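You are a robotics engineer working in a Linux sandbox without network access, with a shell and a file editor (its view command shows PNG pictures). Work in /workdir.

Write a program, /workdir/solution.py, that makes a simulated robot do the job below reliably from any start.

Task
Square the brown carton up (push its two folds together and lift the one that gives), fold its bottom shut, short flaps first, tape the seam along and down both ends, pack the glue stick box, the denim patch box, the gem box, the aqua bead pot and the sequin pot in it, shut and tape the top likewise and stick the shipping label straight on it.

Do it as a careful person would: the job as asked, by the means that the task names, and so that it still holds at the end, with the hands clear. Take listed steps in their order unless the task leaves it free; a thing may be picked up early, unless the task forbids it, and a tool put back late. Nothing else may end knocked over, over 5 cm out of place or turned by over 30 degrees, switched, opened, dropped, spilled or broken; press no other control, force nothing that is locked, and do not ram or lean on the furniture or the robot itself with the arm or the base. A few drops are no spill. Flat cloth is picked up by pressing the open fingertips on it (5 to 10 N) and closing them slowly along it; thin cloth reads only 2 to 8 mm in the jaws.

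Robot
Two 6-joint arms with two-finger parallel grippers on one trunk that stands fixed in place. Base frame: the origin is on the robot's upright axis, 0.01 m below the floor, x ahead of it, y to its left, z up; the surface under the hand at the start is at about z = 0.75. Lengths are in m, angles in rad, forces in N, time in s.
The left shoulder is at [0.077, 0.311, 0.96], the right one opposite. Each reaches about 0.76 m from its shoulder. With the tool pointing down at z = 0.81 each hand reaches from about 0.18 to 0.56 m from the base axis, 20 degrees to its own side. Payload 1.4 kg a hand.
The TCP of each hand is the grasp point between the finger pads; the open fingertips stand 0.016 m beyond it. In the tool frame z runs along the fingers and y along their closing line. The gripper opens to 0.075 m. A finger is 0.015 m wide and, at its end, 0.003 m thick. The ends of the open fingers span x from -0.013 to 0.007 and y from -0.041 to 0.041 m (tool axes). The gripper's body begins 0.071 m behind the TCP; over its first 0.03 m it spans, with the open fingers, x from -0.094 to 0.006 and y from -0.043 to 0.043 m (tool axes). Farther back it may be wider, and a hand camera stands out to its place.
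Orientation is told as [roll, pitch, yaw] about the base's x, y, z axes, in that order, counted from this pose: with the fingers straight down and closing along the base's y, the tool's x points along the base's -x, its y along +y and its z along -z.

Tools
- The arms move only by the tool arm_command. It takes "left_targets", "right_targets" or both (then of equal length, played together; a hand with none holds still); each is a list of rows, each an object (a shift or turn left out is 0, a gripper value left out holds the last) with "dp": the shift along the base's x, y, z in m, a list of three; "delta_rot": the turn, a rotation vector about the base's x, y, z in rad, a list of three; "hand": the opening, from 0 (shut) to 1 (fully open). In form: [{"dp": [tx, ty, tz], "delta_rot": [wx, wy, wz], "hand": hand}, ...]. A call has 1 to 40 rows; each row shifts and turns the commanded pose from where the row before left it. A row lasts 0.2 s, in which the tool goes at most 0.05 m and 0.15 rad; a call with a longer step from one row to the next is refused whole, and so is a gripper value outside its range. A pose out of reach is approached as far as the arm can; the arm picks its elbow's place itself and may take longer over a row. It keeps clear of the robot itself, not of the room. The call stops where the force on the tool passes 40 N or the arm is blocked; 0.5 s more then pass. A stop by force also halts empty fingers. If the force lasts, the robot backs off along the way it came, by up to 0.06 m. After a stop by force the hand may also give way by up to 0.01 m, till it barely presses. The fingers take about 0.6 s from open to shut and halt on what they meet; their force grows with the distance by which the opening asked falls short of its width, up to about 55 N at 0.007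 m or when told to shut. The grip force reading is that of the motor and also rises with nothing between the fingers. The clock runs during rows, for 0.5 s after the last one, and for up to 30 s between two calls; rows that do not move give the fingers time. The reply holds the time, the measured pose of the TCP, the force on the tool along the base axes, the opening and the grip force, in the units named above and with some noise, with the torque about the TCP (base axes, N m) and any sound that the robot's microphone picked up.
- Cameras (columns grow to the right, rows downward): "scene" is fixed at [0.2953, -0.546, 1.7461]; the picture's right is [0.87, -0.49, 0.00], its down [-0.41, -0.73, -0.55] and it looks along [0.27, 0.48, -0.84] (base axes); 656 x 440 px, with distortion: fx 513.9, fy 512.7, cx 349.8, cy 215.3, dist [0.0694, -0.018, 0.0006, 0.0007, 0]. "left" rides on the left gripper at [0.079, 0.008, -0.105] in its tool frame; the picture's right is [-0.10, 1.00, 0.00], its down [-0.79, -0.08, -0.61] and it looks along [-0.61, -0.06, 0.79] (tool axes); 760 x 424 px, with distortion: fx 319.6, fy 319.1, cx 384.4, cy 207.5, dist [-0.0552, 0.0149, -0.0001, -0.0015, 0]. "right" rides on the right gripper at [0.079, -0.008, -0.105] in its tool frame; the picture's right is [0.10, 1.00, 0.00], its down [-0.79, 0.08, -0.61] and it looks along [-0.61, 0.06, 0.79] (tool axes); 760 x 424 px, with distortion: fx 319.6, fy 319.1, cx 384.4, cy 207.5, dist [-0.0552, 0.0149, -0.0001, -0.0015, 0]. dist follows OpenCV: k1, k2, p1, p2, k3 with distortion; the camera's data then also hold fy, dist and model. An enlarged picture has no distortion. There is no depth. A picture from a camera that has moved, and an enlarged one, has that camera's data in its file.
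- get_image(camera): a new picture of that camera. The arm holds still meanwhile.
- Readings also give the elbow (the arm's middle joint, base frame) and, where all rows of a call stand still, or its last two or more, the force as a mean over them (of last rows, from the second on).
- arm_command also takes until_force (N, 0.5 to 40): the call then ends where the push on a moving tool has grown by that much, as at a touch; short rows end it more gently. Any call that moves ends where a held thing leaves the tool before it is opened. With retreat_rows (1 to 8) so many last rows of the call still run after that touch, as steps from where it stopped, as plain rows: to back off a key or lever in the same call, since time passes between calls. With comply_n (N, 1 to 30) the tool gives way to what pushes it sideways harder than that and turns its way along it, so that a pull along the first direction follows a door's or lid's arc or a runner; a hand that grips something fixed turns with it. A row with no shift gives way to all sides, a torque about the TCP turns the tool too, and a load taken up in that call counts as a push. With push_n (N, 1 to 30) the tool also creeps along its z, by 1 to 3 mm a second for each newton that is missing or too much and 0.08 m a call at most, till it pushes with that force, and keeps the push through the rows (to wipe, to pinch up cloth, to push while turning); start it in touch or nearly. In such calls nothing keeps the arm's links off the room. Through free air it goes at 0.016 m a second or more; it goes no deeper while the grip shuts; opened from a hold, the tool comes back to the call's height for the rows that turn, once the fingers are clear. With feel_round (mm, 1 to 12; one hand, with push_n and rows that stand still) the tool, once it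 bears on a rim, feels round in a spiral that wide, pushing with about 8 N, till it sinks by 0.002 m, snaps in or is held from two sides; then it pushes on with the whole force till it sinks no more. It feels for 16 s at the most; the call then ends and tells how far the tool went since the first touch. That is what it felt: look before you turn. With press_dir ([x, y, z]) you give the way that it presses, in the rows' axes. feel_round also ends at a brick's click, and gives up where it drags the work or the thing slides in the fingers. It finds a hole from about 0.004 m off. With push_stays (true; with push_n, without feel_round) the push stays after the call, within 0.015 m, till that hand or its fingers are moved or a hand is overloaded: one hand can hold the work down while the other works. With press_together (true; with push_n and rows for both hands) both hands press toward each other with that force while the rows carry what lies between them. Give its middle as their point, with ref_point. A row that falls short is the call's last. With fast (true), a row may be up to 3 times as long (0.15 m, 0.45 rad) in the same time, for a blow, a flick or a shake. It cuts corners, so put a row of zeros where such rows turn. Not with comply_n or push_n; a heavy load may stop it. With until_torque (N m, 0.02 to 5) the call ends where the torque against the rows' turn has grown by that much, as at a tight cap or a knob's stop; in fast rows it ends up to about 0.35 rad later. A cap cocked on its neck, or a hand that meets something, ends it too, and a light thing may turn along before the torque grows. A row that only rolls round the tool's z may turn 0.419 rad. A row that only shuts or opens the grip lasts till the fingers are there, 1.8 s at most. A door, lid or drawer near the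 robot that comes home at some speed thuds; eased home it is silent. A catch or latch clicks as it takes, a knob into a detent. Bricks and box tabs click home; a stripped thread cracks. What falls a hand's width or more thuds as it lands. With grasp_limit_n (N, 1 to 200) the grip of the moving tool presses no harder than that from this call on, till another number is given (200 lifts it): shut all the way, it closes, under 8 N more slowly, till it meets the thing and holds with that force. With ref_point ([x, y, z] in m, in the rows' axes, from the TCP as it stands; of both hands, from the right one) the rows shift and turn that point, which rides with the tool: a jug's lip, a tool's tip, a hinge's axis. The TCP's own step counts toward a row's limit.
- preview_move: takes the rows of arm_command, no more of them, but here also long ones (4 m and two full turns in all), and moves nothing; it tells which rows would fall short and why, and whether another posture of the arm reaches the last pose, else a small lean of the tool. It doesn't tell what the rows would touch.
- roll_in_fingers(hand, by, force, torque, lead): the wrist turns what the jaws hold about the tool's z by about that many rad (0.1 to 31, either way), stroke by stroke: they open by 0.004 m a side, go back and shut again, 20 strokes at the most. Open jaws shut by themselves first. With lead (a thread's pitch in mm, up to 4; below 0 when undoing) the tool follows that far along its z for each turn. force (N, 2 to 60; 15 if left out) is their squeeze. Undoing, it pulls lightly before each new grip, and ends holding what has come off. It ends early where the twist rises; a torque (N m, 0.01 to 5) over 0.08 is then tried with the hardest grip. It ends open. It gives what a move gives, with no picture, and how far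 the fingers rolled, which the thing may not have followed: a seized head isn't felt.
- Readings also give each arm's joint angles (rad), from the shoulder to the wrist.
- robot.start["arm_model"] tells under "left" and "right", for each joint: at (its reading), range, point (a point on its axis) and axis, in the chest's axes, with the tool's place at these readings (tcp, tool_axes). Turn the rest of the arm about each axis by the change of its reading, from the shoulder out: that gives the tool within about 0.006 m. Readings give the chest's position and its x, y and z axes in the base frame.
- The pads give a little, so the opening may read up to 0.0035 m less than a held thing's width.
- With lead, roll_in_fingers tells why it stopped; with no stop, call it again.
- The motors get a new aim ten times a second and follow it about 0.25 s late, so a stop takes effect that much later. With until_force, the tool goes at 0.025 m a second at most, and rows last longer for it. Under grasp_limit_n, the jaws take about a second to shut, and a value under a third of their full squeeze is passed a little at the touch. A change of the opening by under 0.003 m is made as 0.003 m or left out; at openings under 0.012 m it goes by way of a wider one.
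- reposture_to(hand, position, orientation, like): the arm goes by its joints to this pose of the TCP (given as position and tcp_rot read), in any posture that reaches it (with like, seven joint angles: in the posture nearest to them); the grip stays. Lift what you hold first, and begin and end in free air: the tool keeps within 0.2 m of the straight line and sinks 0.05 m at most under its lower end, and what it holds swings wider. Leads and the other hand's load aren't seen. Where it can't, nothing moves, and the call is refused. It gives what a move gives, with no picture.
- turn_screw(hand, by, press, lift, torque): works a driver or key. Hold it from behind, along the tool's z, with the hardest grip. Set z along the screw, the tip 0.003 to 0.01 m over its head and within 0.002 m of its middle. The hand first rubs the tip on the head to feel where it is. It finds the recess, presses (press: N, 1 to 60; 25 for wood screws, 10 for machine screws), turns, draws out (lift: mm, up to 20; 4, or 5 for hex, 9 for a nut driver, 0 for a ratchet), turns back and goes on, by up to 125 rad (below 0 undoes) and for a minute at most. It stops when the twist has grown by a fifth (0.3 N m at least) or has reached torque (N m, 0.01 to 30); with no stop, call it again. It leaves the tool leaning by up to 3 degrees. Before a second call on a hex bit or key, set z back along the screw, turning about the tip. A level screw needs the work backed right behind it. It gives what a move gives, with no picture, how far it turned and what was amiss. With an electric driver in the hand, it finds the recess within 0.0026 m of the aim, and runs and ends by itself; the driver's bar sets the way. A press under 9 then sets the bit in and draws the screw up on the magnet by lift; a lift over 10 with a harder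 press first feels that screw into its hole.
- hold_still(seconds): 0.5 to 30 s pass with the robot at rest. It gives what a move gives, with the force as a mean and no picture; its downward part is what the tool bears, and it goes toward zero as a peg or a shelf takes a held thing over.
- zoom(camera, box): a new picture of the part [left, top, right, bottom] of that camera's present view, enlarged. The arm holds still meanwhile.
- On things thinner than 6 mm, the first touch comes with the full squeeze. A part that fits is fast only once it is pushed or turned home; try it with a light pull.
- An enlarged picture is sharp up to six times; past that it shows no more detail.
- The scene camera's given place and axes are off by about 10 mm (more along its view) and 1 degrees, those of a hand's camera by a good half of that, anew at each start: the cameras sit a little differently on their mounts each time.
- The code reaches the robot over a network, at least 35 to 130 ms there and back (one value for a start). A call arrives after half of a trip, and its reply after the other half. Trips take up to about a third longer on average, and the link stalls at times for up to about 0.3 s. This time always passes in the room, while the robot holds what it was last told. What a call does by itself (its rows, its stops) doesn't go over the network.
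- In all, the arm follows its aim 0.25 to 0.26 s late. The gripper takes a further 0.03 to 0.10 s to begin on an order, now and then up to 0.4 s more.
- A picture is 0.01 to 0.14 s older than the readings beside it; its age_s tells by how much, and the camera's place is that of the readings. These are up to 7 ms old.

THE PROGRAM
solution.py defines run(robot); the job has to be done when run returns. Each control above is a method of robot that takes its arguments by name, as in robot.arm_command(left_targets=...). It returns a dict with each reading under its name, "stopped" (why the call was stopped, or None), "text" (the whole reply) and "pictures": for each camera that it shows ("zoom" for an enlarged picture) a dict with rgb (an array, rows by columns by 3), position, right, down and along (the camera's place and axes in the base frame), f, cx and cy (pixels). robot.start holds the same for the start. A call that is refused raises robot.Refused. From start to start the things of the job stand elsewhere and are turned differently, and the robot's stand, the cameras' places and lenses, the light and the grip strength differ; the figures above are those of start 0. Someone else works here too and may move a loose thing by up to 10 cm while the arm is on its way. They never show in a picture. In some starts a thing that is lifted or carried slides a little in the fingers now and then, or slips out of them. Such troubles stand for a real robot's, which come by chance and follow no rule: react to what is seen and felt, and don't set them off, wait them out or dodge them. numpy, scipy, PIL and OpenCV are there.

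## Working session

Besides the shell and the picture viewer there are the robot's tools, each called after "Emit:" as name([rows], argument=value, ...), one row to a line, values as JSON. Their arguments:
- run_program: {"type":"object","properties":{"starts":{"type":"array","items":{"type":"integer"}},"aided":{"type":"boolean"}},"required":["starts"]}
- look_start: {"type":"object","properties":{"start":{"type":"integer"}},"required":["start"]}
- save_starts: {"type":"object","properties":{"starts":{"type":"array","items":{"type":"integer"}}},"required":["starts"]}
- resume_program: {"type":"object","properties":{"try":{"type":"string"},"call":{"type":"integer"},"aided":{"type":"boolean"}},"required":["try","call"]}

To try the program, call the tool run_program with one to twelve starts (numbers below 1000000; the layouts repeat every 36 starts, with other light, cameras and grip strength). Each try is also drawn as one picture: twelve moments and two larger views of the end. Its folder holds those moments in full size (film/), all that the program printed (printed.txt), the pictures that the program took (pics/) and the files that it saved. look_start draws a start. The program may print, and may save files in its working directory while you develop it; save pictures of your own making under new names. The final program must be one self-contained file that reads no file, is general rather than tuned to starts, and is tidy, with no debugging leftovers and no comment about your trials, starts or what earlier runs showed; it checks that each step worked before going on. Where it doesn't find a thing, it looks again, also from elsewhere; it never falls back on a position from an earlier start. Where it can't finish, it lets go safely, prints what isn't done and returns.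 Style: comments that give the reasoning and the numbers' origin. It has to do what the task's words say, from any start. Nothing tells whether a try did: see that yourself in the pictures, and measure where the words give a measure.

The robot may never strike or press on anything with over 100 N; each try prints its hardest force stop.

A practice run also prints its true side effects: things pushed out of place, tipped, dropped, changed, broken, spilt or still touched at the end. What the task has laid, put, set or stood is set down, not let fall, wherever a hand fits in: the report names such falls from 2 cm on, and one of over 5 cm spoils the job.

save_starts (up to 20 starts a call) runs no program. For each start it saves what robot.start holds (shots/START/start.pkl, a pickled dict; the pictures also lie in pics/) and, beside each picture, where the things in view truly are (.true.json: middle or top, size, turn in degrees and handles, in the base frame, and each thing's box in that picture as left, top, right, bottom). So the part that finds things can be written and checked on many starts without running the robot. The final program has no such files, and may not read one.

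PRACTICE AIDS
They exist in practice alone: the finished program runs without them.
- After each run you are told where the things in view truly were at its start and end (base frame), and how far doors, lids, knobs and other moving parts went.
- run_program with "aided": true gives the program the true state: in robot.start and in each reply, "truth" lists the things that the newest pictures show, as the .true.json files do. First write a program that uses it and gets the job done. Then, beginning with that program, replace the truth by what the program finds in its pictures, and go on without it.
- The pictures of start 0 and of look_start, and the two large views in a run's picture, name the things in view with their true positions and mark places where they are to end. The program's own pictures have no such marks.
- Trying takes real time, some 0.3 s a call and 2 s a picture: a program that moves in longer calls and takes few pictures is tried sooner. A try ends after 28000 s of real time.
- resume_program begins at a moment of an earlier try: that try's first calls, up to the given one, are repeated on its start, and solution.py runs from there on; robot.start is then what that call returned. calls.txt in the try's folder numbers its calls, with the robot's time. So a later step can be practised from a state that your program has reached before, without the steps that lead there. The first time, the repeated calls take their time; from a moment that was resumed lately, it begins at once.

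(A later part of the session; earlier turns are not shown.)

```bash
cd /workdir && cat dev/k40_things.py dev/k65_find.py
```

```text
# ----------------------------------------------------------------------------
# The things of the job (sizes in m, as measured in the pictures)
# ----------------------------------------------------------------------------
CARD = 0.0037  # thickness of the board
LONG, SHORT = 0.24, 0.17  # inner lengths of the walls
FLAP = 0.085
HINGE = vec(0.0505, 0.0468, 0.0505, 0.0468)  # from the walls' middle; the short flaps fold in under the long
FRONT_WALL, RIGHT_WALL, BACK_WALL, LEFT_WALL = range(4)
LONG_WALLS, SHORT_WALLS = (FRONT_WALL, BACK_WALL), (RIGHT_WALL, LEFT_WALL)
BOTTOM, TOP = 0, 1


class Carton:
    """Four walls that shear as a parallelogram, with a flap at each end of each.

    The frame sits in the middle of the front wall's inner face, which is the wall that the flat carton
    lies on: x points to the top end, y to the left wall and z into the carton. `corner` is the angle
    between front and left wall. `flaps[end][wall]` is 0 in line with the wall and pi/2 when shut.
    """

    def __init__(self, pose, corner=2 * DEG, flaps=np.zeros((2, 4))):
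        self.pose, self.corner, self.flaps = pose, corner, np.array(flaps, float)

    def changed(self, pose=None, corner=None, flaps=()):
        other = Carton(self.pose if pose is None else pose, self.corner if corner is None else corner, self.flaps)
        for which, angle in dict(flaps).items():
            other.flaps[which] = angle
        return other

    def sheared(self, corner):
        """With another corner angle: about its middle if it stands, else on the wall that it lies on."""
        other, lowest = self.changed(corner=corner), self.walls().p[:, 2].argmin()
        if self.up is None:
            return other.changed(self.walls()[lowest] @ other.walls()[lowest].inv() @ self.pose)
        return other.changed(self.pose.shifted(self.middle.p - other.middle.p))

    def put(self, middle, height):
        """With its middle over and turned like `middle`, and its lowest point at that height. Lying, it presses the flaps under it flat."""
        other = self.changed(middle @ self.middle.inv() @ self.pose)
        stiff = other.boxes()[:4 if abs(middle.R[2, 0]) < 0.05 else None]
        return other.changed(other.pose.shifted((height - stiff.corners()[..., 2].min()) * EZ))

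    def left_to_right(self, walls):
        return dict(zip(SIDES, sorted(walls, key=lambda wall: -self.walls().p[wall, 1])))

    def walls(self):
        """Frames like the carton's own, in the middle of each wall's inner face."""
        side = SHORT * vec(0, -np.cos(self.corner), np.sin(self.corner))
        middles = [ZERO, (side - LONG * EY) / 2, side, (side + LONG * EY) / 2]
        return self.pose @ Pose(middles, rot(-EX, vec(0, self.corner, np.pi, np.pi + self.corner)))

    def flap_frames(self):
        """Frames [end][wall] in the middle of each crease: x along the flap, z out of its inner face."""
        end = vec(-1, 1)[:, None]
        turn = rot(EZ, vec(np.pi, 0)[:, None]) @ rot(-EY, self.flaps)
        return self.walls() @ Pose(vec(end * HINGE, 0, -CARD / 2), turn)

    def boxes(self):
        """The four walls, the four bottom flaps and the four top flaps."""
        widths = vec(LONG, SHORT, LONG, SHORT) / 2
        walls = Boxes(self.walls() @ Pose(-CARD / 2 * EZ), vec(HINGE, widths, CARD / 2))
        flaps = Boxes(self.flap_frames() @ Pose(FLAP / 2 * EX), np.tile(vec(FLAP / 2, widths - 0.003, CARD / 2), (2, 1)))
        return walls + flaps

    @property
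    def middle(self):
        """The carton's axes, at its centre."""
        return Pose(self.walls().p.mean(0), self.pose.R)

    @property
    def is_flat(self):
        return self.corner < 10 * DEG

    @property
    def is_open(self):
        """Whether it stands with its upper long flaps up, so that one can see into it."""
        return self.up is not None and self.flaps[self.up, LONG_WALLS].max() < 25 * DEG

    @property
    def up(self):
        """The end that points up; None if the carton lies on a wall."""
        return None if abs(self.pose.R[2, 0]) < 0.7 else int(self.pose.R[2, 0] > 0)

    @property
    def lid(self):
        """The middle of the standing carton's upper face: x along the seam to the left, z up."""
        along = self.pose.R[:, 1] * np.sign(self.pose.R[1, 1] - 0.7 * self.pose.R[0, 1])
        return Pose(self.middle.p + (HINGE[0] + CARD / 2) * EZ, axes(EZ, along))


# The tape gun's frame lies on the table under the roll's hub, x along the handle toward the roller.
GUN_HANDLE = Boxes.spanning((-0.188, -0.06, -0.038, -0.016, 0.015, 0.044))
GUN_SHAPE = GUN_HANDLE + Boxes.spanning((-0.054, 0.054, -0.04, 0.04, 0, 0.058), (-0.04, 0.04, -0.054, 0.054, 0, 0.058),
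                                        (0.04, 0.119, -0.07, -0.01, 0, 0.058))
ROLLER, ROLLER_RADIUS = vec(0.106, -0.057, 0.029), 0.0125
GUN_WEIGHT, GUN_CENTRE = 3.7, vec(-0.01, -0.012, 0.025)
LABEL_LONG, LABEL_WIDE = 0.114, 0.076
LABEL_CORNERS = vec(*grid((-LABEL_LONG / 2, LABEL_LONG / 2), (-LABEL_WIDE / 2, LABEL_WIDE / 2)), 0)
LABEL_ON_FEEDER = Pose((-0.027, 0, 0.075))  # its near end stands out by 0.024
FEEDER_SHAPE = Boxes.spanning((-0.06, 0.06, -0.059, 0.059, 0, 0.076), (-0.085, -0.06, -0.04, 0.04, 0.072, 0.076))
BOARD_HEIGHT = 0.008
BOARD_SHAPE = Boxes.spanning((-0.15, 0.15, -0.095, 0.095, 0, BOARD_HEIGHT))
CARTON, GUN, FEEDER, BOARD = "carton", "tape gun", "label feeder", "board"
ITEMS = {"aqua bead pot": (0.048, 0.048, 0.038), "sequin pot": (0.048, 0.048, 0.038), "gem box": (0.07, 0.046, 0.026),
         "denim patch box": (0.1, 0.052, 0.022), "glue stick box": (0.11, 0.042, 0.024)}
# An item that has slipped from the hand may lie in another way, which is then part of its name.
WAYS_TO_LIE = _, UPSIDE_DOWN, ON_ITS_SIDE = "", " (upside down)", " (on its side)"
ITEM_OF = {item + how: item for item in ITEMS for how in WAYS_TO_LIE}
ITEM_SIZES = {item + how: (x, z, y) if how == ON_ITS_SIDE else (x, y, z) for item, (x, y, z) in ITEMS.items() for how in WAYS_TO_LIE}
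SHAPES = {GUN: GUN_SHAPE, FEEDER: FEEDER_SHAPE, BOARD: BOARD_SHAPE,
          **{name: Boxes.spanning((-x / 2, x / 2, -y / 2, y / 2, 0, z)) for name, (x, y, z) in ITEM_SIZES.items()}}


# ----------------------------------------------------------------------------
# Finding the things of the job
# ----------------------------------------------------------------------------
ITEM_COLOURS = dict(zip(ITEMS, (GREEN, PURPLE, PINK | RED, BLUE, YELLOW)))


def look_of_item(name):
    """Upright, a box is told by the white field on it and a pot by its white lid."""
    (long, wide, high), colour = ITEM_SIZES[name], ITEM_COLOURS[ITEM_OF[name]]
    parts, pattern = SHAPES[name].corners(), [(patch(0.7 * long, 0.4 * wide, high), colour)]
    if "pot" in name and name.endswith(ON_ITS_SIDE):
        parts = convex(Pose(high / 2 * EZ, rot(EX, np.pi / 2)) @ ring(long / 2 - 0.001, (-wide / 2, wide / 2)))
    elif "pot" in name:
        parts = convex(ring(long / 2, vec(0, 0.008) + (high - 0.008) * (name in ITEMS)), ring(long / 2 - 0.002, (0, high)))
        if name in ITEMS:
            pattern = [(patch(long / 2, long / 2, high), PALE), (ring(long / 4, 0.004), colour)]
    elif name in ITEMS:
        rim = colour | CARDBOARD * (colour == YELLOW)  # from afar a thin yellow rim blurs into the board
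        return (convex(border(0.88 * long, 0.58 * wide, high)), PALE, all_but(PALE),
                [(border(long - 0.005, wide - 0.008, high), rim), (patch(0.8 * long, 0.4 * wide, high), PALE)])
    return parts, colour | WHITE | DARK, CARDBOARD | TABLETOP, pattern


# What each thing looks like: its telling parts, the colours inside and outside their outline, and a pattern to search for.
# From afar the glue stick box's thin yellow rim blurs into the board, so it is sought last.
LOOKS = {
    GUN: (convex(ring(0.037, 0.052), GUN_HANDLE.corners()[0]), RED, all_but(RED),
          [(ring(0.022, 0.052), RED), (ring(0.046, 0.052), CARDBOARD), (GUN_HANDLE.pose @ patch(0.11, 0.008, 0), RED)]),
    FEEDER: (convex(LABEL_ON_FEEDER @ LABEL_CORNERS), PALE, DARK | TABLETOP | BLUE,
             [(LABEL_ON_FEEDER @ border(0.1, 0.062, 0), PALE), (border(0.11, 0.11, 0.01), DARK | BLUE),
              (border(0.085, 0.094, 0.075)[np.r_[-7:8]], DARK | BLUE | MIXED)]),
    BOARD: (BOARD_SHAPE.corners(), CARDBOARD, TABLETOP,
            [(border(0.28, 0.17, 0.004), BROWN), (border(0.28, 0.17, 0.004), all_but(TABLETOP)), (border(0.32, 0.21, 0.004), TABLETOP)]),
    **{name: look_of_item(name) for name in ITEM_SIZES}}
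GOOD_FIT = 0.45


def lacks_colour(name, views, place):
    """Printed matter has white fields like a box, but not its colour, which covers 6 % of a box or more."""
    if "box" not in name:
        return False
    seen = np.concatenate([view.colours[silhouette(view, SHAPES[name].at(place).corners())] for view in views])
    return (seen & ITEM_COLOURS[ITEM_OF[name]] > 0).sum() < 0.01 * (seen != HIDDEN).sum()


def sight(bench, name, views, near, reach=None):
    """Where and how well the views show a thing, if at all: about at the pose `near`, or within `reach` of that point."""
    parts, inside, outside, pattern = LOOKS[name]
    others = bench.carton.boxes() + bench.things(set(bench.places) - {name, BOARD})
    turns = np.arange(-180, 180, 10) * DEG / (2 if name == FEEDER else 1)  # a feeder faces whoever works at it
    for _ in range(3 if reach else 1):
        place = search(views, pattern, planar(*near[:2], bench.table + 0.004, 0), reach, turns, others) if reach else near
        foot = vec(*place.p[:2], bench.table)
        on_board = name in ITEM_SIZES and bench.things([BOARD]).distance(foot) < 0.001
        place, quality = fit_place(views, parts, Pose(foot + on_board * BOARD_HEIGHT * EZ, place.R), inside, outside, others)
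        # From close by much of a thing is in shade, so less is asked where it only has to be confirmed.
        confirmed = not reach and length(place.p - near.p) < 0.006 and quality > 0.25
        if confirmed or quality > GOOD_FIT and not lacks_colour(name, views, place):
            return place, quality
        others += SHAPES[name].at(place)  # something that only looks like it
    return None, 0


def locate(bench, names, views, near, reach=None):
    """Note the place of the one among `names` that the views show best. Returns whether they show any."""
    clear = [view for view in views if not is_dazzled(bench.gains[view.side])]
    choices = itertools.product(names, [views] + [clear] * (0 < len(clear) < len(views)))
    name, place, quality = max(((name, *sight(bench, name, some, near, reach)) for name, some in choices), key=lambda fit: fit[2])
    if quality:
        bench.places[name] = place
    return quality > 0


def locate_flat_carton(bench, views, height):
    """The same for the flat carton, which also tells the table's height if that is known only within `height`."""
    flat, long, wide = Carton(Pose((0, SHORT / 2, CARD))), 2 * (HINGE[0] + FLAP), LONG + SHORT
    pattern = [(patch(long - 0.03, wide - 0.03, 0.008), BROWN), (border(long + 0.03, wide + 0.03, 0), TABLETOP)]
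    others = bench.things(bench.places)
    place = search(views, pattern, Pose((0.5, 0, bench.table)), 0.5, np.arange(-90, 90, 5) * DEG, others)
    place, quality = fit_place(views, flat.boxes().corners(), place, CARDBOARD, TABLETOP, others, height)
    if quality > GOOD_FIT:
        bench.table, bench.carton = place.p[2], flat.changed(place @ flat.pose)
    return quality > GOOD_FIT


def map_table(bench, views, features):
    """The table's front edge, and boxes round all else that is on it."""
    known = bench.carton.boxes() + bench.things(bench.places)
    colours = [colours_beside(view, known) for view in views]
    cells = vec(np.arange(0.1, 0.9, 0.01)[:, None], np.arange(-0.8, 0.8, 0.01), bench.table)
    bare, covered = [agreement(views, colours, cells, wanted) for wanted in (TABLETOP, all_but(TABLETOP))]
    # The edge is the line behind which most of the bare table lies, and least else.
    edges = planar(*grid(np.arange(0.1, 0.4, 0.005), [0], [bench.table], np.arange(-15, 16) * DEG))
    bench.edge = max(edges, key=lambda edge: (bare - covered)[:35][(edge.inv() @ cells[:35])[..., 0] > 0].sum())
    taken = ndimage.binary_opening((bare < 0.1) & (covered > 0.3) & ((bench.edge.inv() @ cells)[..., 0] > 0.02), np.ones((3, 3)))
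    # Cloth lies up to 0.09 high. What is taller shows by its features.
    tall = features[(features[:, 2] > bench.table + 0.06) & (length(features - (0.6, 0, bench.table)) < 0.8) & (features[:, 0] > 0.4)]
    points = np.vstack([cells[taken] + 0.05 * EZ, tall[(length(tall[:, None] - tall) < 0.05).sum(1) > 4]])
    # What is white all along the table's end is a wall.
    white = cells[0, (agreement(views, colours, cells, WHITE | DARK)[25:55] > 0.6).mean(0) > 0.5, 1]
    walls = Boxes.spanning(*[(0, 1.2, *sorted((beyond[np.abs(beyond).argmin()], 2 * beyond[0])), 0, 2)
                             for beyond in (white[white > 0.55], white[white < -0.55]) if len(beyond) > 3])
    points = points[((known + walls).distance(points * (1, 1, 0) + bench.table * EZ) > 0.02) & (points[:, 0] < 0.9)]
    block = np.unique(np.floor((points[:, 1:] - (0, bench.table)) / 0.1), axis=0, return_inverse=True)[1].ravel()
    parts = [points[block == k] for k in np.unique(block)]
    bench.clutter = walls + Boxes.spanning(*[np.c_[part.min(0) - (0.005, 0.01, 0.05), part.max(0) + (0.02, 0.01, 0.04)]
                                             for part in parts if length(part[:, :2]).min() < 0.87])


def survey(bench):
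    def is_found(name):
        """The items are sought on their board first."""
        return BOARD in bench.places and locate(bench, [name], views, bench.places[BOARD].p, 0.2) or locate(bench, [name], views, (0.5, 0), 0.7)

    views, features = calibrate(bench)
    bench.gains = {side: white_balance(views[SIDES.index(side)::2], bench.table) for side in SIDES}
    for view in views:
        name_colours(view, bench.gains[view.side])
    for turn in (15 * DEG, -15 * DEG, None):
        bench.places, missing = {}, CARTON
        if locate_flat_carton(bench, views, 0.02):
            missing = " and the ".join(name for name in (GUN, FEEDER, BOARD, *ITEMS) if not is_found(name))
        if not missing:
            return map_table(bench, views, features)
        require(turn, f"the {missing} can't be seen")
        for q in SURVEY[1:7]:
            bench.travel({side: tool_pose(side, q + (turn, 0, 0, 0, 0, turn)) for side in SIDES})
            views += bench.views()


# Directions from which the hands look at something: first these, and if that isn't enough, the next.
VIEWPOINTS = [{side: vec(x, -MIRROR[side] * y, 1) for side in SIDES} for x, y in ((-0.5, 0.7), (-0.6, 0.15), (0, 1.2))]


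def look_about(bench, near, eyes, reach):
    """Views of the table about a point. A hand goes farther than half the `reach` to the other side only to stand in for a dazzled camera."""
    sides = [side for side in SIDES if MIRROR[side] * near[1] < reach / 2 or is_dazzled(bench.gains[OTHER[side]])]
    return bench.look(vec(*near[:2], bench.table), {side: eyes[side] for side in sides}, 0.36)


def find(bench, name, *spots):
    """Look for a thing, first near some spots and then all over the table."""
    views = []
    for (eyes, reach), near in itertools.product(zip(VIEWPOINTS, (0.2, 0.4, 0.7)), spots):
        views += look_about(bench, near, eyes, reach)
        if locate(bench, [name], views, near, reach):
            return
    if name in ITEM_OF:  # it may have tipped over, so it counts as lost
        del bench.places[name]
        bench.last_ways.setdefault(ITEM_OF[name], (spots[0], spots[-1]))
    raise Failed(f"the {name} can't be seen")


def beside_carton(bench):
    """What may be mistaken for cardboard or hide it: the other things, the hands' loads and the wooden floor."""
    floor = Boxes.spanning((-0.5, 0, -1, 1, -0.01, 0)).at(bench.edge)
    loads = [SHAPES[name].at(bench.arms.pose(side) @ pose) for side, (name, pose, _) in bench.held.items()]
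    return sum(loads, bench.things(bench.places) + floor)


def fit_carton(bench, views, guess, leeway=1.0, colours=CARDBOARD):
    """The carton as the views show it, starting from a guess, and how well that fits."""
    def state(x):
        carton = guess.sheared(guess.corner + x[3])
        return Carton(carton.pose.turned(x[2] * EZ, guess.middle.p).shifted(vec(*x[:2], 0)), carton.corner, guess.flaps + free * x[4:].reshape(2, 4))

    # Flaps that are turned in keep the carton square. Those that it rests on and those that are shut stay as they are.
    shear = 0.3 if guess.flaps.max() < 40 * DEG else 0.03
    free = (guess.flaps < vec(89.5, 60, 89.5, 60) * DEG) & np.array([[guess.up != TOP], [guess.up != BOTTOM]]) & (not guess.is_flat)
    # So do the stiff long ones until a hand has been at them: against wood they show no edge, and the fit would wander.
    free[:, LONG_WALLS] &= bench.long_flaps_handled[:, None]
    x, quality = fit_outline(views, lambda x: state(x).boxes().corners(), np.r_[leeway * vec(0.03, 0.03, 0.25, shear), [0.15 * leeway**0.5] * 8],
                             colours, all_but(colours) | GLARE, beside_carton(bench), (30, 20, 12, 7, 4, 4)[2 * (leeway < 1):])
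    return state(x), quality


def measure_short_flaps(views, carton):
    """The open carton with its upper short flaps where their free edges show most contrast; folded in, they are no part of its outline."""
    end, angles, half = carton.up, np.arange(-80, 126, 2) * DEG, SHORT / 2 - 0.003
    rim = np.vstack([vec(FLAP, half * np.linspace(-0.85, 0.85, 20), 0), vec(*grid(np.linspace(0.03, FLAP - 0.008, 7), (-half, half)), 0)])
    out = 0.006 * np.where(rim[:, :1] == FLAP, EX, np.sign(rim) * EY)
    for wall in 2 * SHORT_WALLS:
        frames = carton.flap_frames()[end, wall] @ Pose(R=rot(-EY, angles - carton.flaps[end, wall]))
        points, others, score = frames[:, None, None] @ np.array([rim - out, rim + out]), carton.boxes()[np.arange(12) != 4 + 4 * end + wall], 0
        for view in views:
            pixels = view.project(points)
            shade = np.log(sample(cv2.blur(view.rgb, (3, 3)), pixels, 0) + 15.0)
            colours = sample(view.colours, pixels, HIDDEN)
            contrast = np.minimum(np.abs(shade[:, 0] - shade[:, 1]).max(-1) / 0.3, 1) * (colours[:, 0] & (CARDBOARD | MIXED) > 0)
            in_sight = (colours != HIDDEN).all(1) & ~others.hide(view.pose.p, points[:, 0])
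            score += (in_sight * np.clip(length(pixels[:, 0] - pixels[:, 1]) / 4 - 0.5, 0, 1) * (contrast - 0.4)).sum(1)
        score = ndimage.gaussian_filter1d(score, 1.5) - 3 * np.minimum(np.abs(angles - carton.flaps[end, wall]), 1)
        carton = carton.changed(flaps={(end, wall): angles[score.argmax()]})
    return carton


def tape_shows(views, carton):
    """Whether most of the seam is seen, and all of that is of a deeper colour than the card beside it (by 0.2 to 0.4 if taped) and, unlike a gap, as bright."""
    seam, beside = [carton.lid @ vec(np.linspace(-0.1, 0.1, 11)[:, None], y * vec(-1, -0.7, 0.7, 1), 0) for y in (0.013, 0.06)]
    seen = taped = False
    for view in views:
        (tint, light), (card_tint, card_light) = [
            np.median(sample(np.dstack([view.saturation, view.rgb[..., 0]]), view.project(points), 0), 1).T for points in (seam, beside)]
        in_sight = (sample(view.colours, view.project(np.hstack([seam, beside])), HIDDEN) != HIDDEN).all(1)
        seen, taped = seen | in_sight, taped | in_sight & (tint > card_tint + 0.13) & (light > 0.85 * card_light)
    return seen.mean() > 0.5 and taped[seen].all()


def measure_long_flaps(bench, views, carton):
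    """The standing carton's fit, or one with quite other angles of the upper long flaps if that is clearly better."""
    best = fit_carton(bench, views, carton, 0.3)
    if carton.flaps[carton.up, SHORT_WALLS].min() > 60 * DEG and tape_shows(views, best[0]):
        return fit_carton(bench, views, best[0].changed(flaps={carton.up: np.pi / 2}), 0.3)
    for wall in LONG_WALLS if bench.long_flaps_handled[carton.up] else ():
        other = max((fit_carton(bench, views, best[0].changed(flaps={(carton.up, wall): angle * DEG}), 0.3)
                     for angle in (-50, -25, 0, 25, 50, 70, 90)), key=lambda fit: fit[1])
        best = other if other[1] > best[1] + 0.045 else best
    return best


def seek_carton(bench, views, guess):
    """Fits for a carton that is about as guessed, but may be anywhere near, turned, and sheared while it is open."""
    foot = Pose(vec(*guess.middle.p[:2], bench.table))
    for shape in [guess] + [guess.sheared(60 * DEG)] * int(guess.flaps.max() < 40 * DEG and guess.corner > 70 * DEG):
        pattern = [(0.97 * (shape.boxes().balls(0.025)[:, :3] - foot.p), CARDBOARD)]
        place = search(views, pattern, foot, 0.35, np.arange(-90, 90, 10) * DEG, beside_carton(bench))
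        for turn in np.arange(0, 180, 30) * DEG:
            yield fit_carton(bench, views, shape.changed(Pose(place.p, rot(EZ, wrap(place.yaw + turn, np.pi))) @ foot.inv() @ shape.pose))


def find_carton(bench, *other_guesses):
    """Look at the carton. If it isn't as expected, it may be as one of the other guesses; a second look has to confirm that."""
    views, guesses = [], (bench.carton, *other_guesses)
    for eyes in VIEWPOINTS:
        views += bench.look(bench.carton.middle.p, {side: eyes[side] for side in SIDES if side not in bench.held}, 0.42)
        carton, quality = fit_carton(bench, views, bench.carton)
        if quality < 0.72:
            other = max((fit for guess in guesses for fit in seek_carton(bench, views, guess)), key=lambda fit: fit[1])
            carton, quality = other if other[1] > quality + 0.03 else (carton, quality)
        if carton.up is None and carton.flaps[BOTTOM].min() > 80 * DEG:
            # Lying or upturned, its outline is much the same, but only upturned does it have the tape on top.
            middle = Pose(carton.middle @ (FLAP / 2 * EX), axes(np.cross(carton.pose.R[:, 1], EZ), -EZ))
            upturned = fit_carton(bench, views, carton.put(middle, bench.table))
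            carton, quality = upturned if tape_shows(views, upturned[0]) else (carton, quality)
        if carton.up is not None:
            carton, quality = measure_long_flaps(bench, views, carton)
        if carton.is_open:
            carton, quality = fit_carton(bench, views, measure_short_flaps(views, carton), 0.3)
        as_expected = (carton.middle.gap(bench.carton.middle) < (0.04, 0.35)).all()
        if quality > 0.4:
            bench.carton = carton
        if quality > 0.6 and (as_expected or eyes is VIEWPOINTS[-1]):
            return views
    raise Failed("the carton can't be made out")


def has_moved(bench, name, sides):
    """Look from where the hands are whether a thing is still in its place, and find it again if not."""
    views = bench.views(*sides)
    if name == CARTON:
        # From so near little of the outline shows, much of it in shade, so another place counts only if it fits clearly better.
        (_, staying), (seen, moving) = [fit_carton(bench, views, bench.carton, leeway, CARDBOARD | DARK) for leeway in (0.06, 1)]
        if staying > 0.45 and (moving < staying + 0.05 or (bench.carton.middle.gap(seen.middle) < (0.012, 0.1)).all()):
            return False
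        find_carton(bench)
        return True
    before = bench.places[name]
    if not locate(bench, [name], views, before):
        find(bench, name, before.p)
        return True
    return (before.gap(bench.places[name]) > (0.004, 0.06)).any()


def approach(bench, name, what, make_plans, opening):
    """Choose a plan and bring the hands to its start; anew if the thing has been moved by the time they are there."""
    scores = []
    for look_again in (True, True, False):
        plans = make_plans()
        scores.append(min(score for score, _ in plans))
        require(scores[-1] < scores[0] + 4, f"the {name} has got to where it is hard to reach")
        plan, *details = bench.decide(what, plans)
        bench.travel({side: REST[side] for side in SIDES if side not in plan})
        bench.travel(step_of(plan, 0), opening if isinstance(opening, dict) else dict.fromkeys(plan, opening))
        if not (look_again and has_moved(bench, name, [side for side in plan if side not in bench.held])):
            return plan, *details
```

```bash
cd /workdir && for f in runs/0[5-8]*/log.txt; do n=$(grep -a -E "(box|pot).* is no longer in|packing.*left the tool" $f | head -2 | cut -c1-150 | tr '\n' '|'); [ -n "$n" ] && echo "$f $n"; done | cut -c1-260; cat dev/job.py; cat dev/build.py; sed -n 1,223p dev/k30_plan.py
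```

```text
runs/066_start22/log.txt >P While packing: the aqua bead pot is no longer in the left hand.|
runs/066_start28/log.txt >P While packing: the aqua bead pot is no longer in the left hand.|
runs/067_start29/log.txt >P While packing: a move was cut short (stopped in row 7 (left hand): the held thing left the tool; the commanded pose is now the measured one).|
runs/069_start39/log.txt >P While packing: the glue stick box is no longer in the left hand.|
runs/069_start52/log.txt >P While packing: a move was cut short (stopped in row 6 (left hand): the held thing left the tool; the commanded pose is now the measured one).|
runs/070_start55/log.txt >P While packing: a move was cut short (stopped in row 6 (left hand): the held thing left the tool; the commanded pose is now the measured one).|
runs/070_start69/log.txt >P While packing: the aqua bead pot is no longer in the left hand.|
runs/070_start70/log.txt >P While packing: a move was cut short (stopped in row 5 (left hand): the held thing left the tool; the commanded pose is now the measured one).|
runs/073_start101/log.txt >P While packing: a move was cut short (stopped in row 5 (left hand): the held thing left the tool; the commanded pose is now the measured one).|
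runs/080_start231/log.txt >P While packing: a move was cut short (stopped in row 6 (left hand): the held thing left the tool; the commanded pose is now the measured one).|
runs/083_start3012/log.txt >P While packing: a move was cut short (stopped in row 4 (left hand): the held thing left the tool; the commanded pose is now the measured one).|

# ---- whole job with vision checked against (and, with SUBST, mended by) the truth ----
SUBST = True; LAST = 12; FIRST = None
def print(*a): log('>P', *a)
def mm(v): return np.round(1000 * np.asarray(v)).astype(int)
def fresh(robot, n0):
    robot.seen = set().union(*[e['truth'] for e in VIEWLOG[n0:]]); return robot.seen
def truth_carton(b, n0, guess):
    r = b.robot
    if sum(k.startswith('brown carton') for k in fresh(r, n0)) < 4: return None
    t = true_carton(r, guess.changed(guess.pose.shifted(-b.off))); return t.changed(t.pose.shifted(b.off))
def differ(a, t):
    d, w, f = a.middle.p - t.middle.p, length(a.middle.turn_to(t.middle)) / DEG, (a.flaps - t.flaps) / DEG
    c = (a.corner - t.corner) / DEG
    return f"d{mm(d)} r{w:.0f} c{c:.0f} f{np.round(f[:, :].ravel()[np.abs(f).argmax()]):.0f}@{np.abs(f).argmax()}", length(d[:2]) > 0.012 or w > 6 or abs(c) > 8 or np.abs(f).max() > 14
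def show(c):
    m = c.middle.p
    return f"({m[0]:.3f},{m[1]:.3f},{c.lid.yaw / DEG - 90:.0f}) up{c.up} c{c.corner / DEG:.0f} " + ' '.join(','.join(f'{a / DEG:.0f}' for a in e) for e in c.flaps)
_find_carton, _has_moved, _locate, _check_gun = find_carton, has_moved, locate, check_gun_in_hand
def find_carton(b, *g):
    n0, exp, err, views = len(VIEWLOG), b.carton, None, []
    try: views = _find_carton(b, *g)
    except Failed as e: err = e
    t = truth_carton(b, n0, exp)
    EVENTS.append(dict(kind='carton', n=b.robot.n, views=(n0, len(VIEWLOG)), exp=plain(exp), guesses=plain(g), got=plain(b.carton), truth=plain(t), step=b.step, state=b.robot.state_fn()))
    if t is not None:
        text, bad = differ(b.carton, t)
        log(f'> #{b.robot.n} C', show(t), '| moved', differ(t, exp)[0], '| seen', text, 'BAD' * int(bad), err or '')
        if SUBST and (bad or err):
            t.flaps[(exp.flaps == np.pi / 2) & (np.abs(t.flaps - np.pi / 2) < 0.1)] = np.pi / 2
            if t.up is not None: t = t.put(Pose(t.middle.p, axes(t.pose.R[:, 2] * (1, 1, 0), EZ * t.pose.R[2, 0])), b.table)
            b.carton, err = t, None
    if err: raise err
    return views
def has_moved(b, name, sides):
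    n0, exp = len(VIEWLOG), b.carton; st = b.robot.state_fn()
    out = _has_moved(b, name, sides)
    EVENTS.append(dict(kind='moved', name=name, n=b.robot.n, views=(n0, n0 + (len(sides) or 2)), out=out, step=b.step, state=st))
    if out: log(f'> #{b.robot.n} has_moved', name)
    return out
def locate(b, names, views, near, reach=None):
    st = b.robot.state_fn(); ok = _locate(b, names, views, near, reach); name = ([n for n in names if n in b.places] + names)[0]
    if len(names) > 1: EVENTS.append(dict(kind='lost', name=names[0], n=b.robot.n, views=(len(VIEWLOG) - len(views), len(VIEWLOG)), step=b.step, state=st))
    if hasattr(b, 'off') and b.robot.truth:
        t = true_place(b.robot, ITEM_OF.get(name, name)).shifted(b.off); p = b.places.get(name, t); d = p.p - t.p
        w = 0 if 'pot' in name else wrap(p.yaw - t.yaw, np.pi if name in ITEM_SIZES else 2 * np.pi) / DEG
        log('>' if not ok or length(d) > 0.006 or abs(w) > 4 or len(names) > 1 else '-', f'#{b.robot.n} locate', name, ok, mm(d), round(w), *([t.p, b.robot.truth[names[0]]['tilt']] if len(names) > 1 else []))
    return ok
@contextlib.contextmanager
def reporting(what):
    try: yield
    except Exception as e:
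        print(f"While {what}: {e}.")
        if type(e).__name__ not in ('Failed', 'Refused'): log('> BUG', traceback.format_exc()[-700:])
def check_gun_in_hand(b):
    was = b.held[RIGHT][1] if RIGHT in b.held else None; n0 = len(VIEWLOG); st = b.robot.state_fn()
    _check_gun(b); now = b.held[RIGHT][1]
    EVENTS.append(dict(kind='gun', n=b.robot.n, views=(n0, len(VIEWLOG)), step=b.step, state=st))
    s = ''
    if 'red tape gun' in fresh(b.robot, n0): s = 'handle err ' + str(mm(b.arms.pose(RIGHT) @ now @ (-0.129, -0.027, 0.029) - b.off - b.robot.truth['red tape gun']['handles'][0]))
    log(f'> #{b.robot.n} gun roller', mm(now @ ROLLER - was @ ROLLER), s)
def experiment(robot, A):
    b = DevBench(robot, A)
    for k, step in list(enumerate(JOB + [TIDYING]))[getattr(b, 'step', 0) if FIRST is None else FIRST:LAST + 1]:
        b.step = k; robot.states[robot.n] = robot.state_fn(); log(f'> STEP {k} #{robot.n} t={A.reply["t"]:.0f}')
        ok = attempt(b, *step)
        if k == 0 and ok and robot.truth:
            robot.seen = set(robot.truth); d = {n: p.p - true_place(robot, n).p for n, p in b.places.items()}; d[CARTON] = b.carton.middle.p - true_carton(robot).middle.p
            b.off = vec(*np.median(list(d.values()), 0)[:2], d[CARTON][2])
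            log('> off', mm(b.off), 'worst', max((mm(length((v - b.off)[:2])), n) for n, v in d.items()))
        if not ok: log('> GAVE UP', k); break
    else: b.step = LAST + 1; log(f'> END #{robot.n} t={A.reply["t"]:.0f}')
    if LAST == 12 and ok: back_off(b)
import sys,glob,pickle,json,os
exp=sys.argv[1]
src=''.join(open(f).read() for f in sorted(glob.glob('/workdir/dev/k[0-9]*.py')))
res=None;n=0;sc=None
START=int(sys.argv[2]); KNOWN={}
for f in glob.glob(f'/workdir/shots/{START%36}/pics/*.true.json'):
    d=json.load(open(f))
    for t in (d if isinstance(d,list) else d.get('things',d)): KNOWN[t['name']]=t
for f in glob.glob(f'/workdir/runs/019_start{START}/hist.pkl'):
    for h in pickle.load(open(f,'rb')):
        for t in h.get('truth') or []: KNOWN[t['name']]=t
TABLE=KNOWN['glue stick box']['foot_top_z'][0]-0.008
if len(sys.argv)>3:
    d=glob.glob(f'/workdir/runs/{int(sys.argv[3]):03d}_start{START}*')[0]; n=int(sys.argv[4])
    H=[h for h in pickle.load(open(d+'/hist.pkl','rb')) if h['n']<=n]
    truth={}
    for h in H:
        for t in h.get('truth') or []: truth[t['name']]=t
    rep=[h for h in H if 'left_position' in h][-1]
    st=pickle.load(open(d+'/states.pkl','rb')).get(n)
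    res=pickle.dumps({**{k:H[-1][k] for k in ('aim','sent','going','trim','push','wanted','offset','width','point','burden','root') if k in H[-1]},'reply':rep,'truth':truth,'state':st})
    s=int(os.path.basename(d).split('start')[1].split('_')[0])
    f=d+'/pics/000_scene.json'
    sc=json.load(open(f if os.path.exists(f) else f'/workdir/shots/{s}/pics/000_scene.json'))
    print('resume',os.path.basename(d),n)
src+=f"\nRESUME={res!r}\nRESUME_N={n}\nSCENE0={sc!r}\nSTART={START}\nKNOWN={KNOWN!r}\nTABLE={TABLE}\n"+open('/workdir/dev/devlib.py').read()+'\n'+''.join(open('/workdir/dev/'+e).read() for e in exp.split(','))
open('/workdir/solution.py','w').write(src)
compile(src,'solution.py','exec')


# ----------------------------------------------------------------------------
# Keeping clear: the arms as balls, everything else as boxes
# ----------------------------------------------------------------------------
TIP = vec(0.001, 0, 0.016)  # middle of the shut fingertips, tool axes
# x, y, z and radius in mm, measured in pictures of one hand taken by the other.
FINGER_BALLS = np.array([[1, 1, 12, 4], [0, 2, 0, 6], [-11, 1, -2, 5], [-1, 3, -16, 7], [-24, 2, -16, 6],
                         [-4, 7, -33, 11], [-22, 5, -32, 9], [-41, 4, -34, 9], [-62, 6, -46, 9],
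                         [-8, 12, -56, 16], [-44, 12, -56, 16], [-80, 12, -57, 16]]) / 1000
HAND_BALLS = np.array([[-18, 26, -76, 18], [-18, -26, -76, 18], [-70, 26, -76, 18], [-70, -26, -76, 18],
                       [-44, 0, -100, 32], [-44, 0, -132, 32], [-44, 0, -166, 36],
                       [83, 0, -123, 29], [45, 0, -120, 12], [12, 0, -115, 12]]) / 1000
LINK_BALLS = [np.array([[0, 0, 140, 50], [0, 0, 205, 50], [0, 0, 264, 62]]) / 1000,
              np.array([[-45, 0, 60, 42], [-32, 0, 115, 40], [-19, 0, 170, 40], [-9, 0, 212, 42]]) / 1000,
              np.array([[0, 0, 0, 48], [-35, 0, 38, 32], [-62, 0, 74, 44]]) / 1000]
ELBOW_ROOM = np.array([[-58, 0, 33, 64]]) / 1000  # on top of the forearm, where preview_move wants more room than that
AT_TIP = 6  # so many of the first balls make up the fingertips


class Boxes:
    """Oriented boxes: a stack of poses with their half sizes."""

    def __init__(self, pose=Pose(np.zeros((0, 3))), half=np.zeros((0, 3))):
        self.pose = Pose(np.reshape(pose.p, (-1, 3)), np.reshape(pose.R, (-1, 3, 3)))
        self.half = np.reshape(half, (-1, 3))

    @classmethod
    def spanning(cls, *ranges):
        """From (x0, x1, y0, y1, z0, z1) for each box."""
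        ranges = np.reshape(ranges, (-1, 3, 2))
        return cls(Pose(ranges.mean(-1)), np.ptp(ranges, axis=-1) / 2)

    def __add__(self, other):
        pose = Pose(np.vstack([self.pose.p, other.pose.p]), np.vstack([self.pose.R, other.pose.R]))
        return Boxes(pose, np.vstack([self.half, other.half]))

    def __getitem__(self, index):
        return Boxes(self.pose[index], self.half[index])

    def at(self, pose):
        return Boxes(pose @ self.pose, self.half)

    def distance(self, points):
        flat = np.reshape(points, (-1, 3)).T
        nearest = np.full(flat.shape[1], 1.0)
        for centre, turn, half in zip(self.pose.p, self.pose.R, self.half):
            out = np.abs(turn.T @ flat - (centre @ turn)[:, None]) - half[:, None]
            nearest = np.minimum(nearest, np.sqrt((np.maximum(out, 0) ** 2).sum(0)) + np.minimum(out.max(0), 0))
        return nearest.reshape(np.shape(points)[:-1])

    def hide(self, eye, points):
        """Which points lie behind one of the boxes, taken as thin sheets."""
        near, far = self.pose.inv() @ eye, self.pose.inv() @ points[..., None, :]
        share = near[:, 2:] / (near[:, 2:] - far[..., 2:])
        return ((np.abs(share - 0.5) < 0.5) & (np.abs(near + share * (far - near)) < self.half)).all(-1).any(-1)

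    def corners(self):
        return self.pose[:, None] @ (self.half[:, None] * vec(*grid(*[(-1, 1)] * 3)))

    def balls(self, size=0.02):
        """Balls that fill the boxes, for things that a hand carries."""
        found = []
        for pose, half in zip(self.pose, self.half):
            radius = np.clip(half.min(), 0.005, size)
            inner = np.maximum(half - radius, 0)
            points = vec(*grid(*[np.linspace(-h, h, int(np.ceil(h / size - 0.2)) + 1) for h in inner]))
            found.append(np.c_[pose @ (points - points.mean(0)), np.full(len(points), radius)])
        return np.vstack(found)


HOPELESS = 40.0  # score of a stroke that is out of reach or would collide
NO_BALLS = np.zeros((0, 4))
# The stand, the trunk and the two arms' bases, as preview_move outlines them.
ROBOT_BODY = Boxes.spanning((-0.2, 0.16, -0.42, 0.42, 0.3, 0.85), (-0.2, 0, -0.2, 0.2, 0.85, 1.7),
                            (0.01, 0.11, 0.25, 0.35, 0.85, 1.0), (0.01, 0.11, -0.35, -0.25, 0.85, 1.0))


def arm_balls(side, q, opening, load=NO_BALLS, on_forearm=NO_BALLS):
    """Centres (..., n, 3) and radii of the balls of an arm: fingertips first, then hand, links and load."""
    frames = link_frames(side, q[..., None, :])
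    fingers = np.repeat(FINGER_BALLS + (0, opening / 2, 0, 0), 2, 0)
    fingers[1::2, 1] *= -1
    parts = [(frames[3], np.vstack([fingers, HAND_BALLS])), *zip(frames[2::-1], LINK_BALLS[::-1]),
             (frames[1], on_forearm), (frames[3], load)]
    return (np.concatenate([frame @ balls[:, :3] for frame, balls in parts], -2),
            np.concatenate([balls[:, 3] for _, balls in parts]))


class Arm:
    """An arm with its jaws at an `opening`, carrying the balls `load` and exerting `efforts`. `berth` is added room to the robot itself."""

    def __init__(self, side, opening, load, efforts, berth):
        self.side, self.opening, self.load, self.berth = side, opening, load, berth
        self.efforts = [(force, point) for force, point in efforts if force.any()]

    def true_balls(self, q):
        return arm_balls(self.side, q, self.opening, self.load)

    def sent_balls(self, q):
        """Where its command lies. The robot keeps clear of itself by that, and cuts short the rows that don't."""
        bend = bearing(self.side, q, self.efforts) / JOINT_STIFFNESS if self.efforts else 0
        centres, radii = arm_balls(self.side, q + bend - JOINT_ZERO[self.side], self.opening, on_forearm=ELBOW_ROOM)
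        return centres - ROOT_SHIFT[self.side], radii + self.berth

    def at(self, pose):
        q = arm_posture(self.side, pose)[0]
        return self.true_balls(q), self.sent_balls(q)


def gaps_between(balls, fixed_balls):
    (centres, radii), (others, sizes) = balls, fixed_balls
    squared = dot(centres, centres)[..., None] + dot(others, others) - 2 * centres @ others.T
    return np.sqrt(np.abs(squared)) - radii[:, None] - sizes


class Space:
    """What an `arm` has to keep clear of.

    `avoid` is never to be touched. `work` may be touched by the fingertips and the load, and come the
    closer to the hand the nearer it is to the tips. `other` holds the other arm's balls, if it is near.
    """

    def __init__(self, arm, avoid, work=Boxes(), other=None):
        self.side, self.arm, self.avoid, self.work, self.other = arm.side, arm, avoid, work, other

    def spare(self, q, firmness=1):
        """By how much (m) each posture is clearer than it needs to be. Overlaps with `avoid` count `firmness` times."""
        (centres, radii), sent = self.arm.true_balls(q), self.arm.sent_balls(q)
        own = slice(AT_TIP, len(radii) - len(self.arm.load))
        from_tip = length(centres[..., own, :] - centres[..., :2, :].mean(-2, keepdims=True)) - self.arm.opening / 2
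        gaps = (self.avoid + ROBOT_BODY).distance(centres) - radii
        spares = [np.minimum(gaps, firmness * gaps) - 0.012,
                  self.work.distance(centres[..., own, :]) - radii[own] - np.clip(0.15 * (from_tip - 0.06), -0.005, 0.012),
                  3 * (ROBOT_BODY.distance(sent[0]) - sent[1] - 0.013)]
        if self.other:
            # The robot wants some 0.015 round the links, 0.03 to a finger, and each command leads by 0.006 for friction.
            thinner, thicker = np.sort(np.broadcast_arrays(sent[1][:, None], sent[1]), 0) - self.arm.berth
            wanted = 0.005 + (thicker > HAND_BALLS[:, 3].max()) * np.maximum(0.043 - thinner, 0.025)
            spares += [gaps_between((centres, radii), self.other[0]).min(-1) - 0.016,
                       2 * (gaps_between(sent, self.other[1]) - wanted).min(-1)]
        return np.min([spare.min(-1) for spare in spares], 0)

    def route(self, start, goal):
        """A clear way between two poses as a list of poses."""
        rng = np.random.default_rng(0)
        ends = np.clip(arm_posture(self.side, stacked([start, goal]))[0], JOINT_LOW, JOINT_HIGH)
        firmness = 6  # a finger that goes right through a flap overlaps it by a few millimetres only
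        at_ends = np.minimum(self.spare(ends, firmness) - 0.002, 0.006)
        shares = np.linspace(0, 1, 37)[1:, None]
        shares -= 0.09 * np.sin(2 * np.pi * shares)  # closer together near the ends, where there is least room
        # Each way runs through two postures. The first ones tried are straight on, raised, and drawn in toward the shoulder.
        both = stacked([start, goal])
        up, back = (values[:, None, None] for values in grid((0.03, 0.07, 0.12, 0.2), (0, 0.2, 0.4)))
        tries = np.concatenate([[np.linspace(*ends, 4)[1:3]], arm_posture(self.side, both.shifted(up * EZ + back * (ARM_ROOT[self.side] - both.p) * (1, 1, 0)))[0]])
        for attempt in range(20):
            tries = np.clip(tries, np.minimum(JOINT_LOW + (0.1, 0.1, 0.5, 0.1, 0.1, 0.1), ends.min(0)),
                            np.maximum(JOINT_HIGH - 0.1, ends.max(0)))
            legs = np.diff(np.insert(tries, (0, 2), ends, axis=1), axis=1)
            spans = length(legs * (2, 2, 1.5, 1, 1, 0.4))[:, None] + 1e-9
            q = ends[0] + np.clip((shares * spans.sum(-1, keepdims=True) - spans.cumsum(-1)) / spans + 1, 0, 1) @ legs
            poses = tool_pose(self.side, q)
            away = length(poses.p[..., None, :] - both.p)
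            need = np.minimum((at_ends * np.exp(-(away / 0.05) ** 2 * (at_ends < 0)) + 0.15 * away).min(-1), 0.012)
            short = np.maximum(need - self.spare(q, firmness), 0)
            # The rows give poses, not joints, so the way must not need a second posture for any of them.
            short += 0.05 * (np.abs(arm_posture(self.side, poses)[0] - q).max(-1) > 0.01)
            best = (300 * (short.max(1) + 3 * short.mean(1)) + spans.sum((1, 2))).argsort()[:4]
            if short[best[0]].max() < 0.002 and attempt != 1:
                break
            spread = rng.choice([0.05, 0.15, 0.4], (56, 1, 1))
            noise = rng.normal(size=(56, 2, 6)) * 0.7 + rng.normal(size=(56, 1, 6)) * 0.7
            tries = np.concatenate([tries[best], tries[np.repeat(best, (26, 10, 10, 10))] + spread * noise])
        if short[best[0]].max() > 0.014:
            raise Failed(f"the {self.side} hand has no clear way to {np.round(goal.p, 3)}")
        return list(poses[best[0]][:-1]) + [goal]


def best_stroke(spaces, strokes, cost):
    """Index and score of the best among strokes, a (candidates, steps) stack of TCP poses, with a space per step.

    To its `cost` is added: 0 if it is well within reach and clear, about 1 where it only just is, more beyond.
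    """
    bound = np.broadcast_to(cost, len(strokes)).astype(float)
    room = np.full(len(strokes), np.inf)
    for step in range(len(spaces)):
        alive = np.flatnonzero((room > 0) & (bound < HOPELESS))
        room[alive] = np.minimum(room[alive], margin(spaces[0].side, strokes[alive, step]))
    bound += np.where(room > 0, excess(room, 0.25, -0.16) + excess(room, 0.04, -0.025), HOPELESS)
    order, best = np.argsort(bound), (0, HOPELESS)
    steps = list(range(len(spaces)))
    for first in range(0, len(order), 150):
        batch = order[first:first + 150]
        if bound[batch[0]] >= best[1]:
            break
        score = bound[batch]
        for step in list(steps):
            space = spaces[step]
            spare = space.spare(arm_posture(space.side, strokes[batch, step])[0])
            score = np.maximum(score, bound[batch] + excess(spare, 0.008, -0.012))
            keep = score < best[1]
            batch, score = batch[keep], score[keep]
            if keep.mean() < 0.5:  # the step that rules out most is tried first from now on
                steps.insert(0, steps.pop(steps.index(step)))
            if not len(batch):
                break
        else:
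            best = batch[score.argmin()], score.min()
    return best


def tilt(R):
    return np.arccos(np.clip(-R[..., 2, 2], -1, 1))


def overhang(R, toward, up=EZ):
    """By what angle the shut fingers lean out over their tip in a direction. One of their edges slopes by 42 degrees."""
    edges = apply(R[..., None, :, :], [[0, 0.13, -1], [0, -0.13, -1], [-0.9, 0.13, -1], [-0.9, -0.13, -1]])
    return np.arctan2(dot(edges, toward), dot(edges, up)).max(-1)


# The ways to hold the hand among which a step chooses.
ATTITUDES = down(*grid(np.arange(-165, 181, 15) * DEG, np.arange(-40, 101, 10) * DEG, np.arange(-70, 71, 10) * DEG))
```

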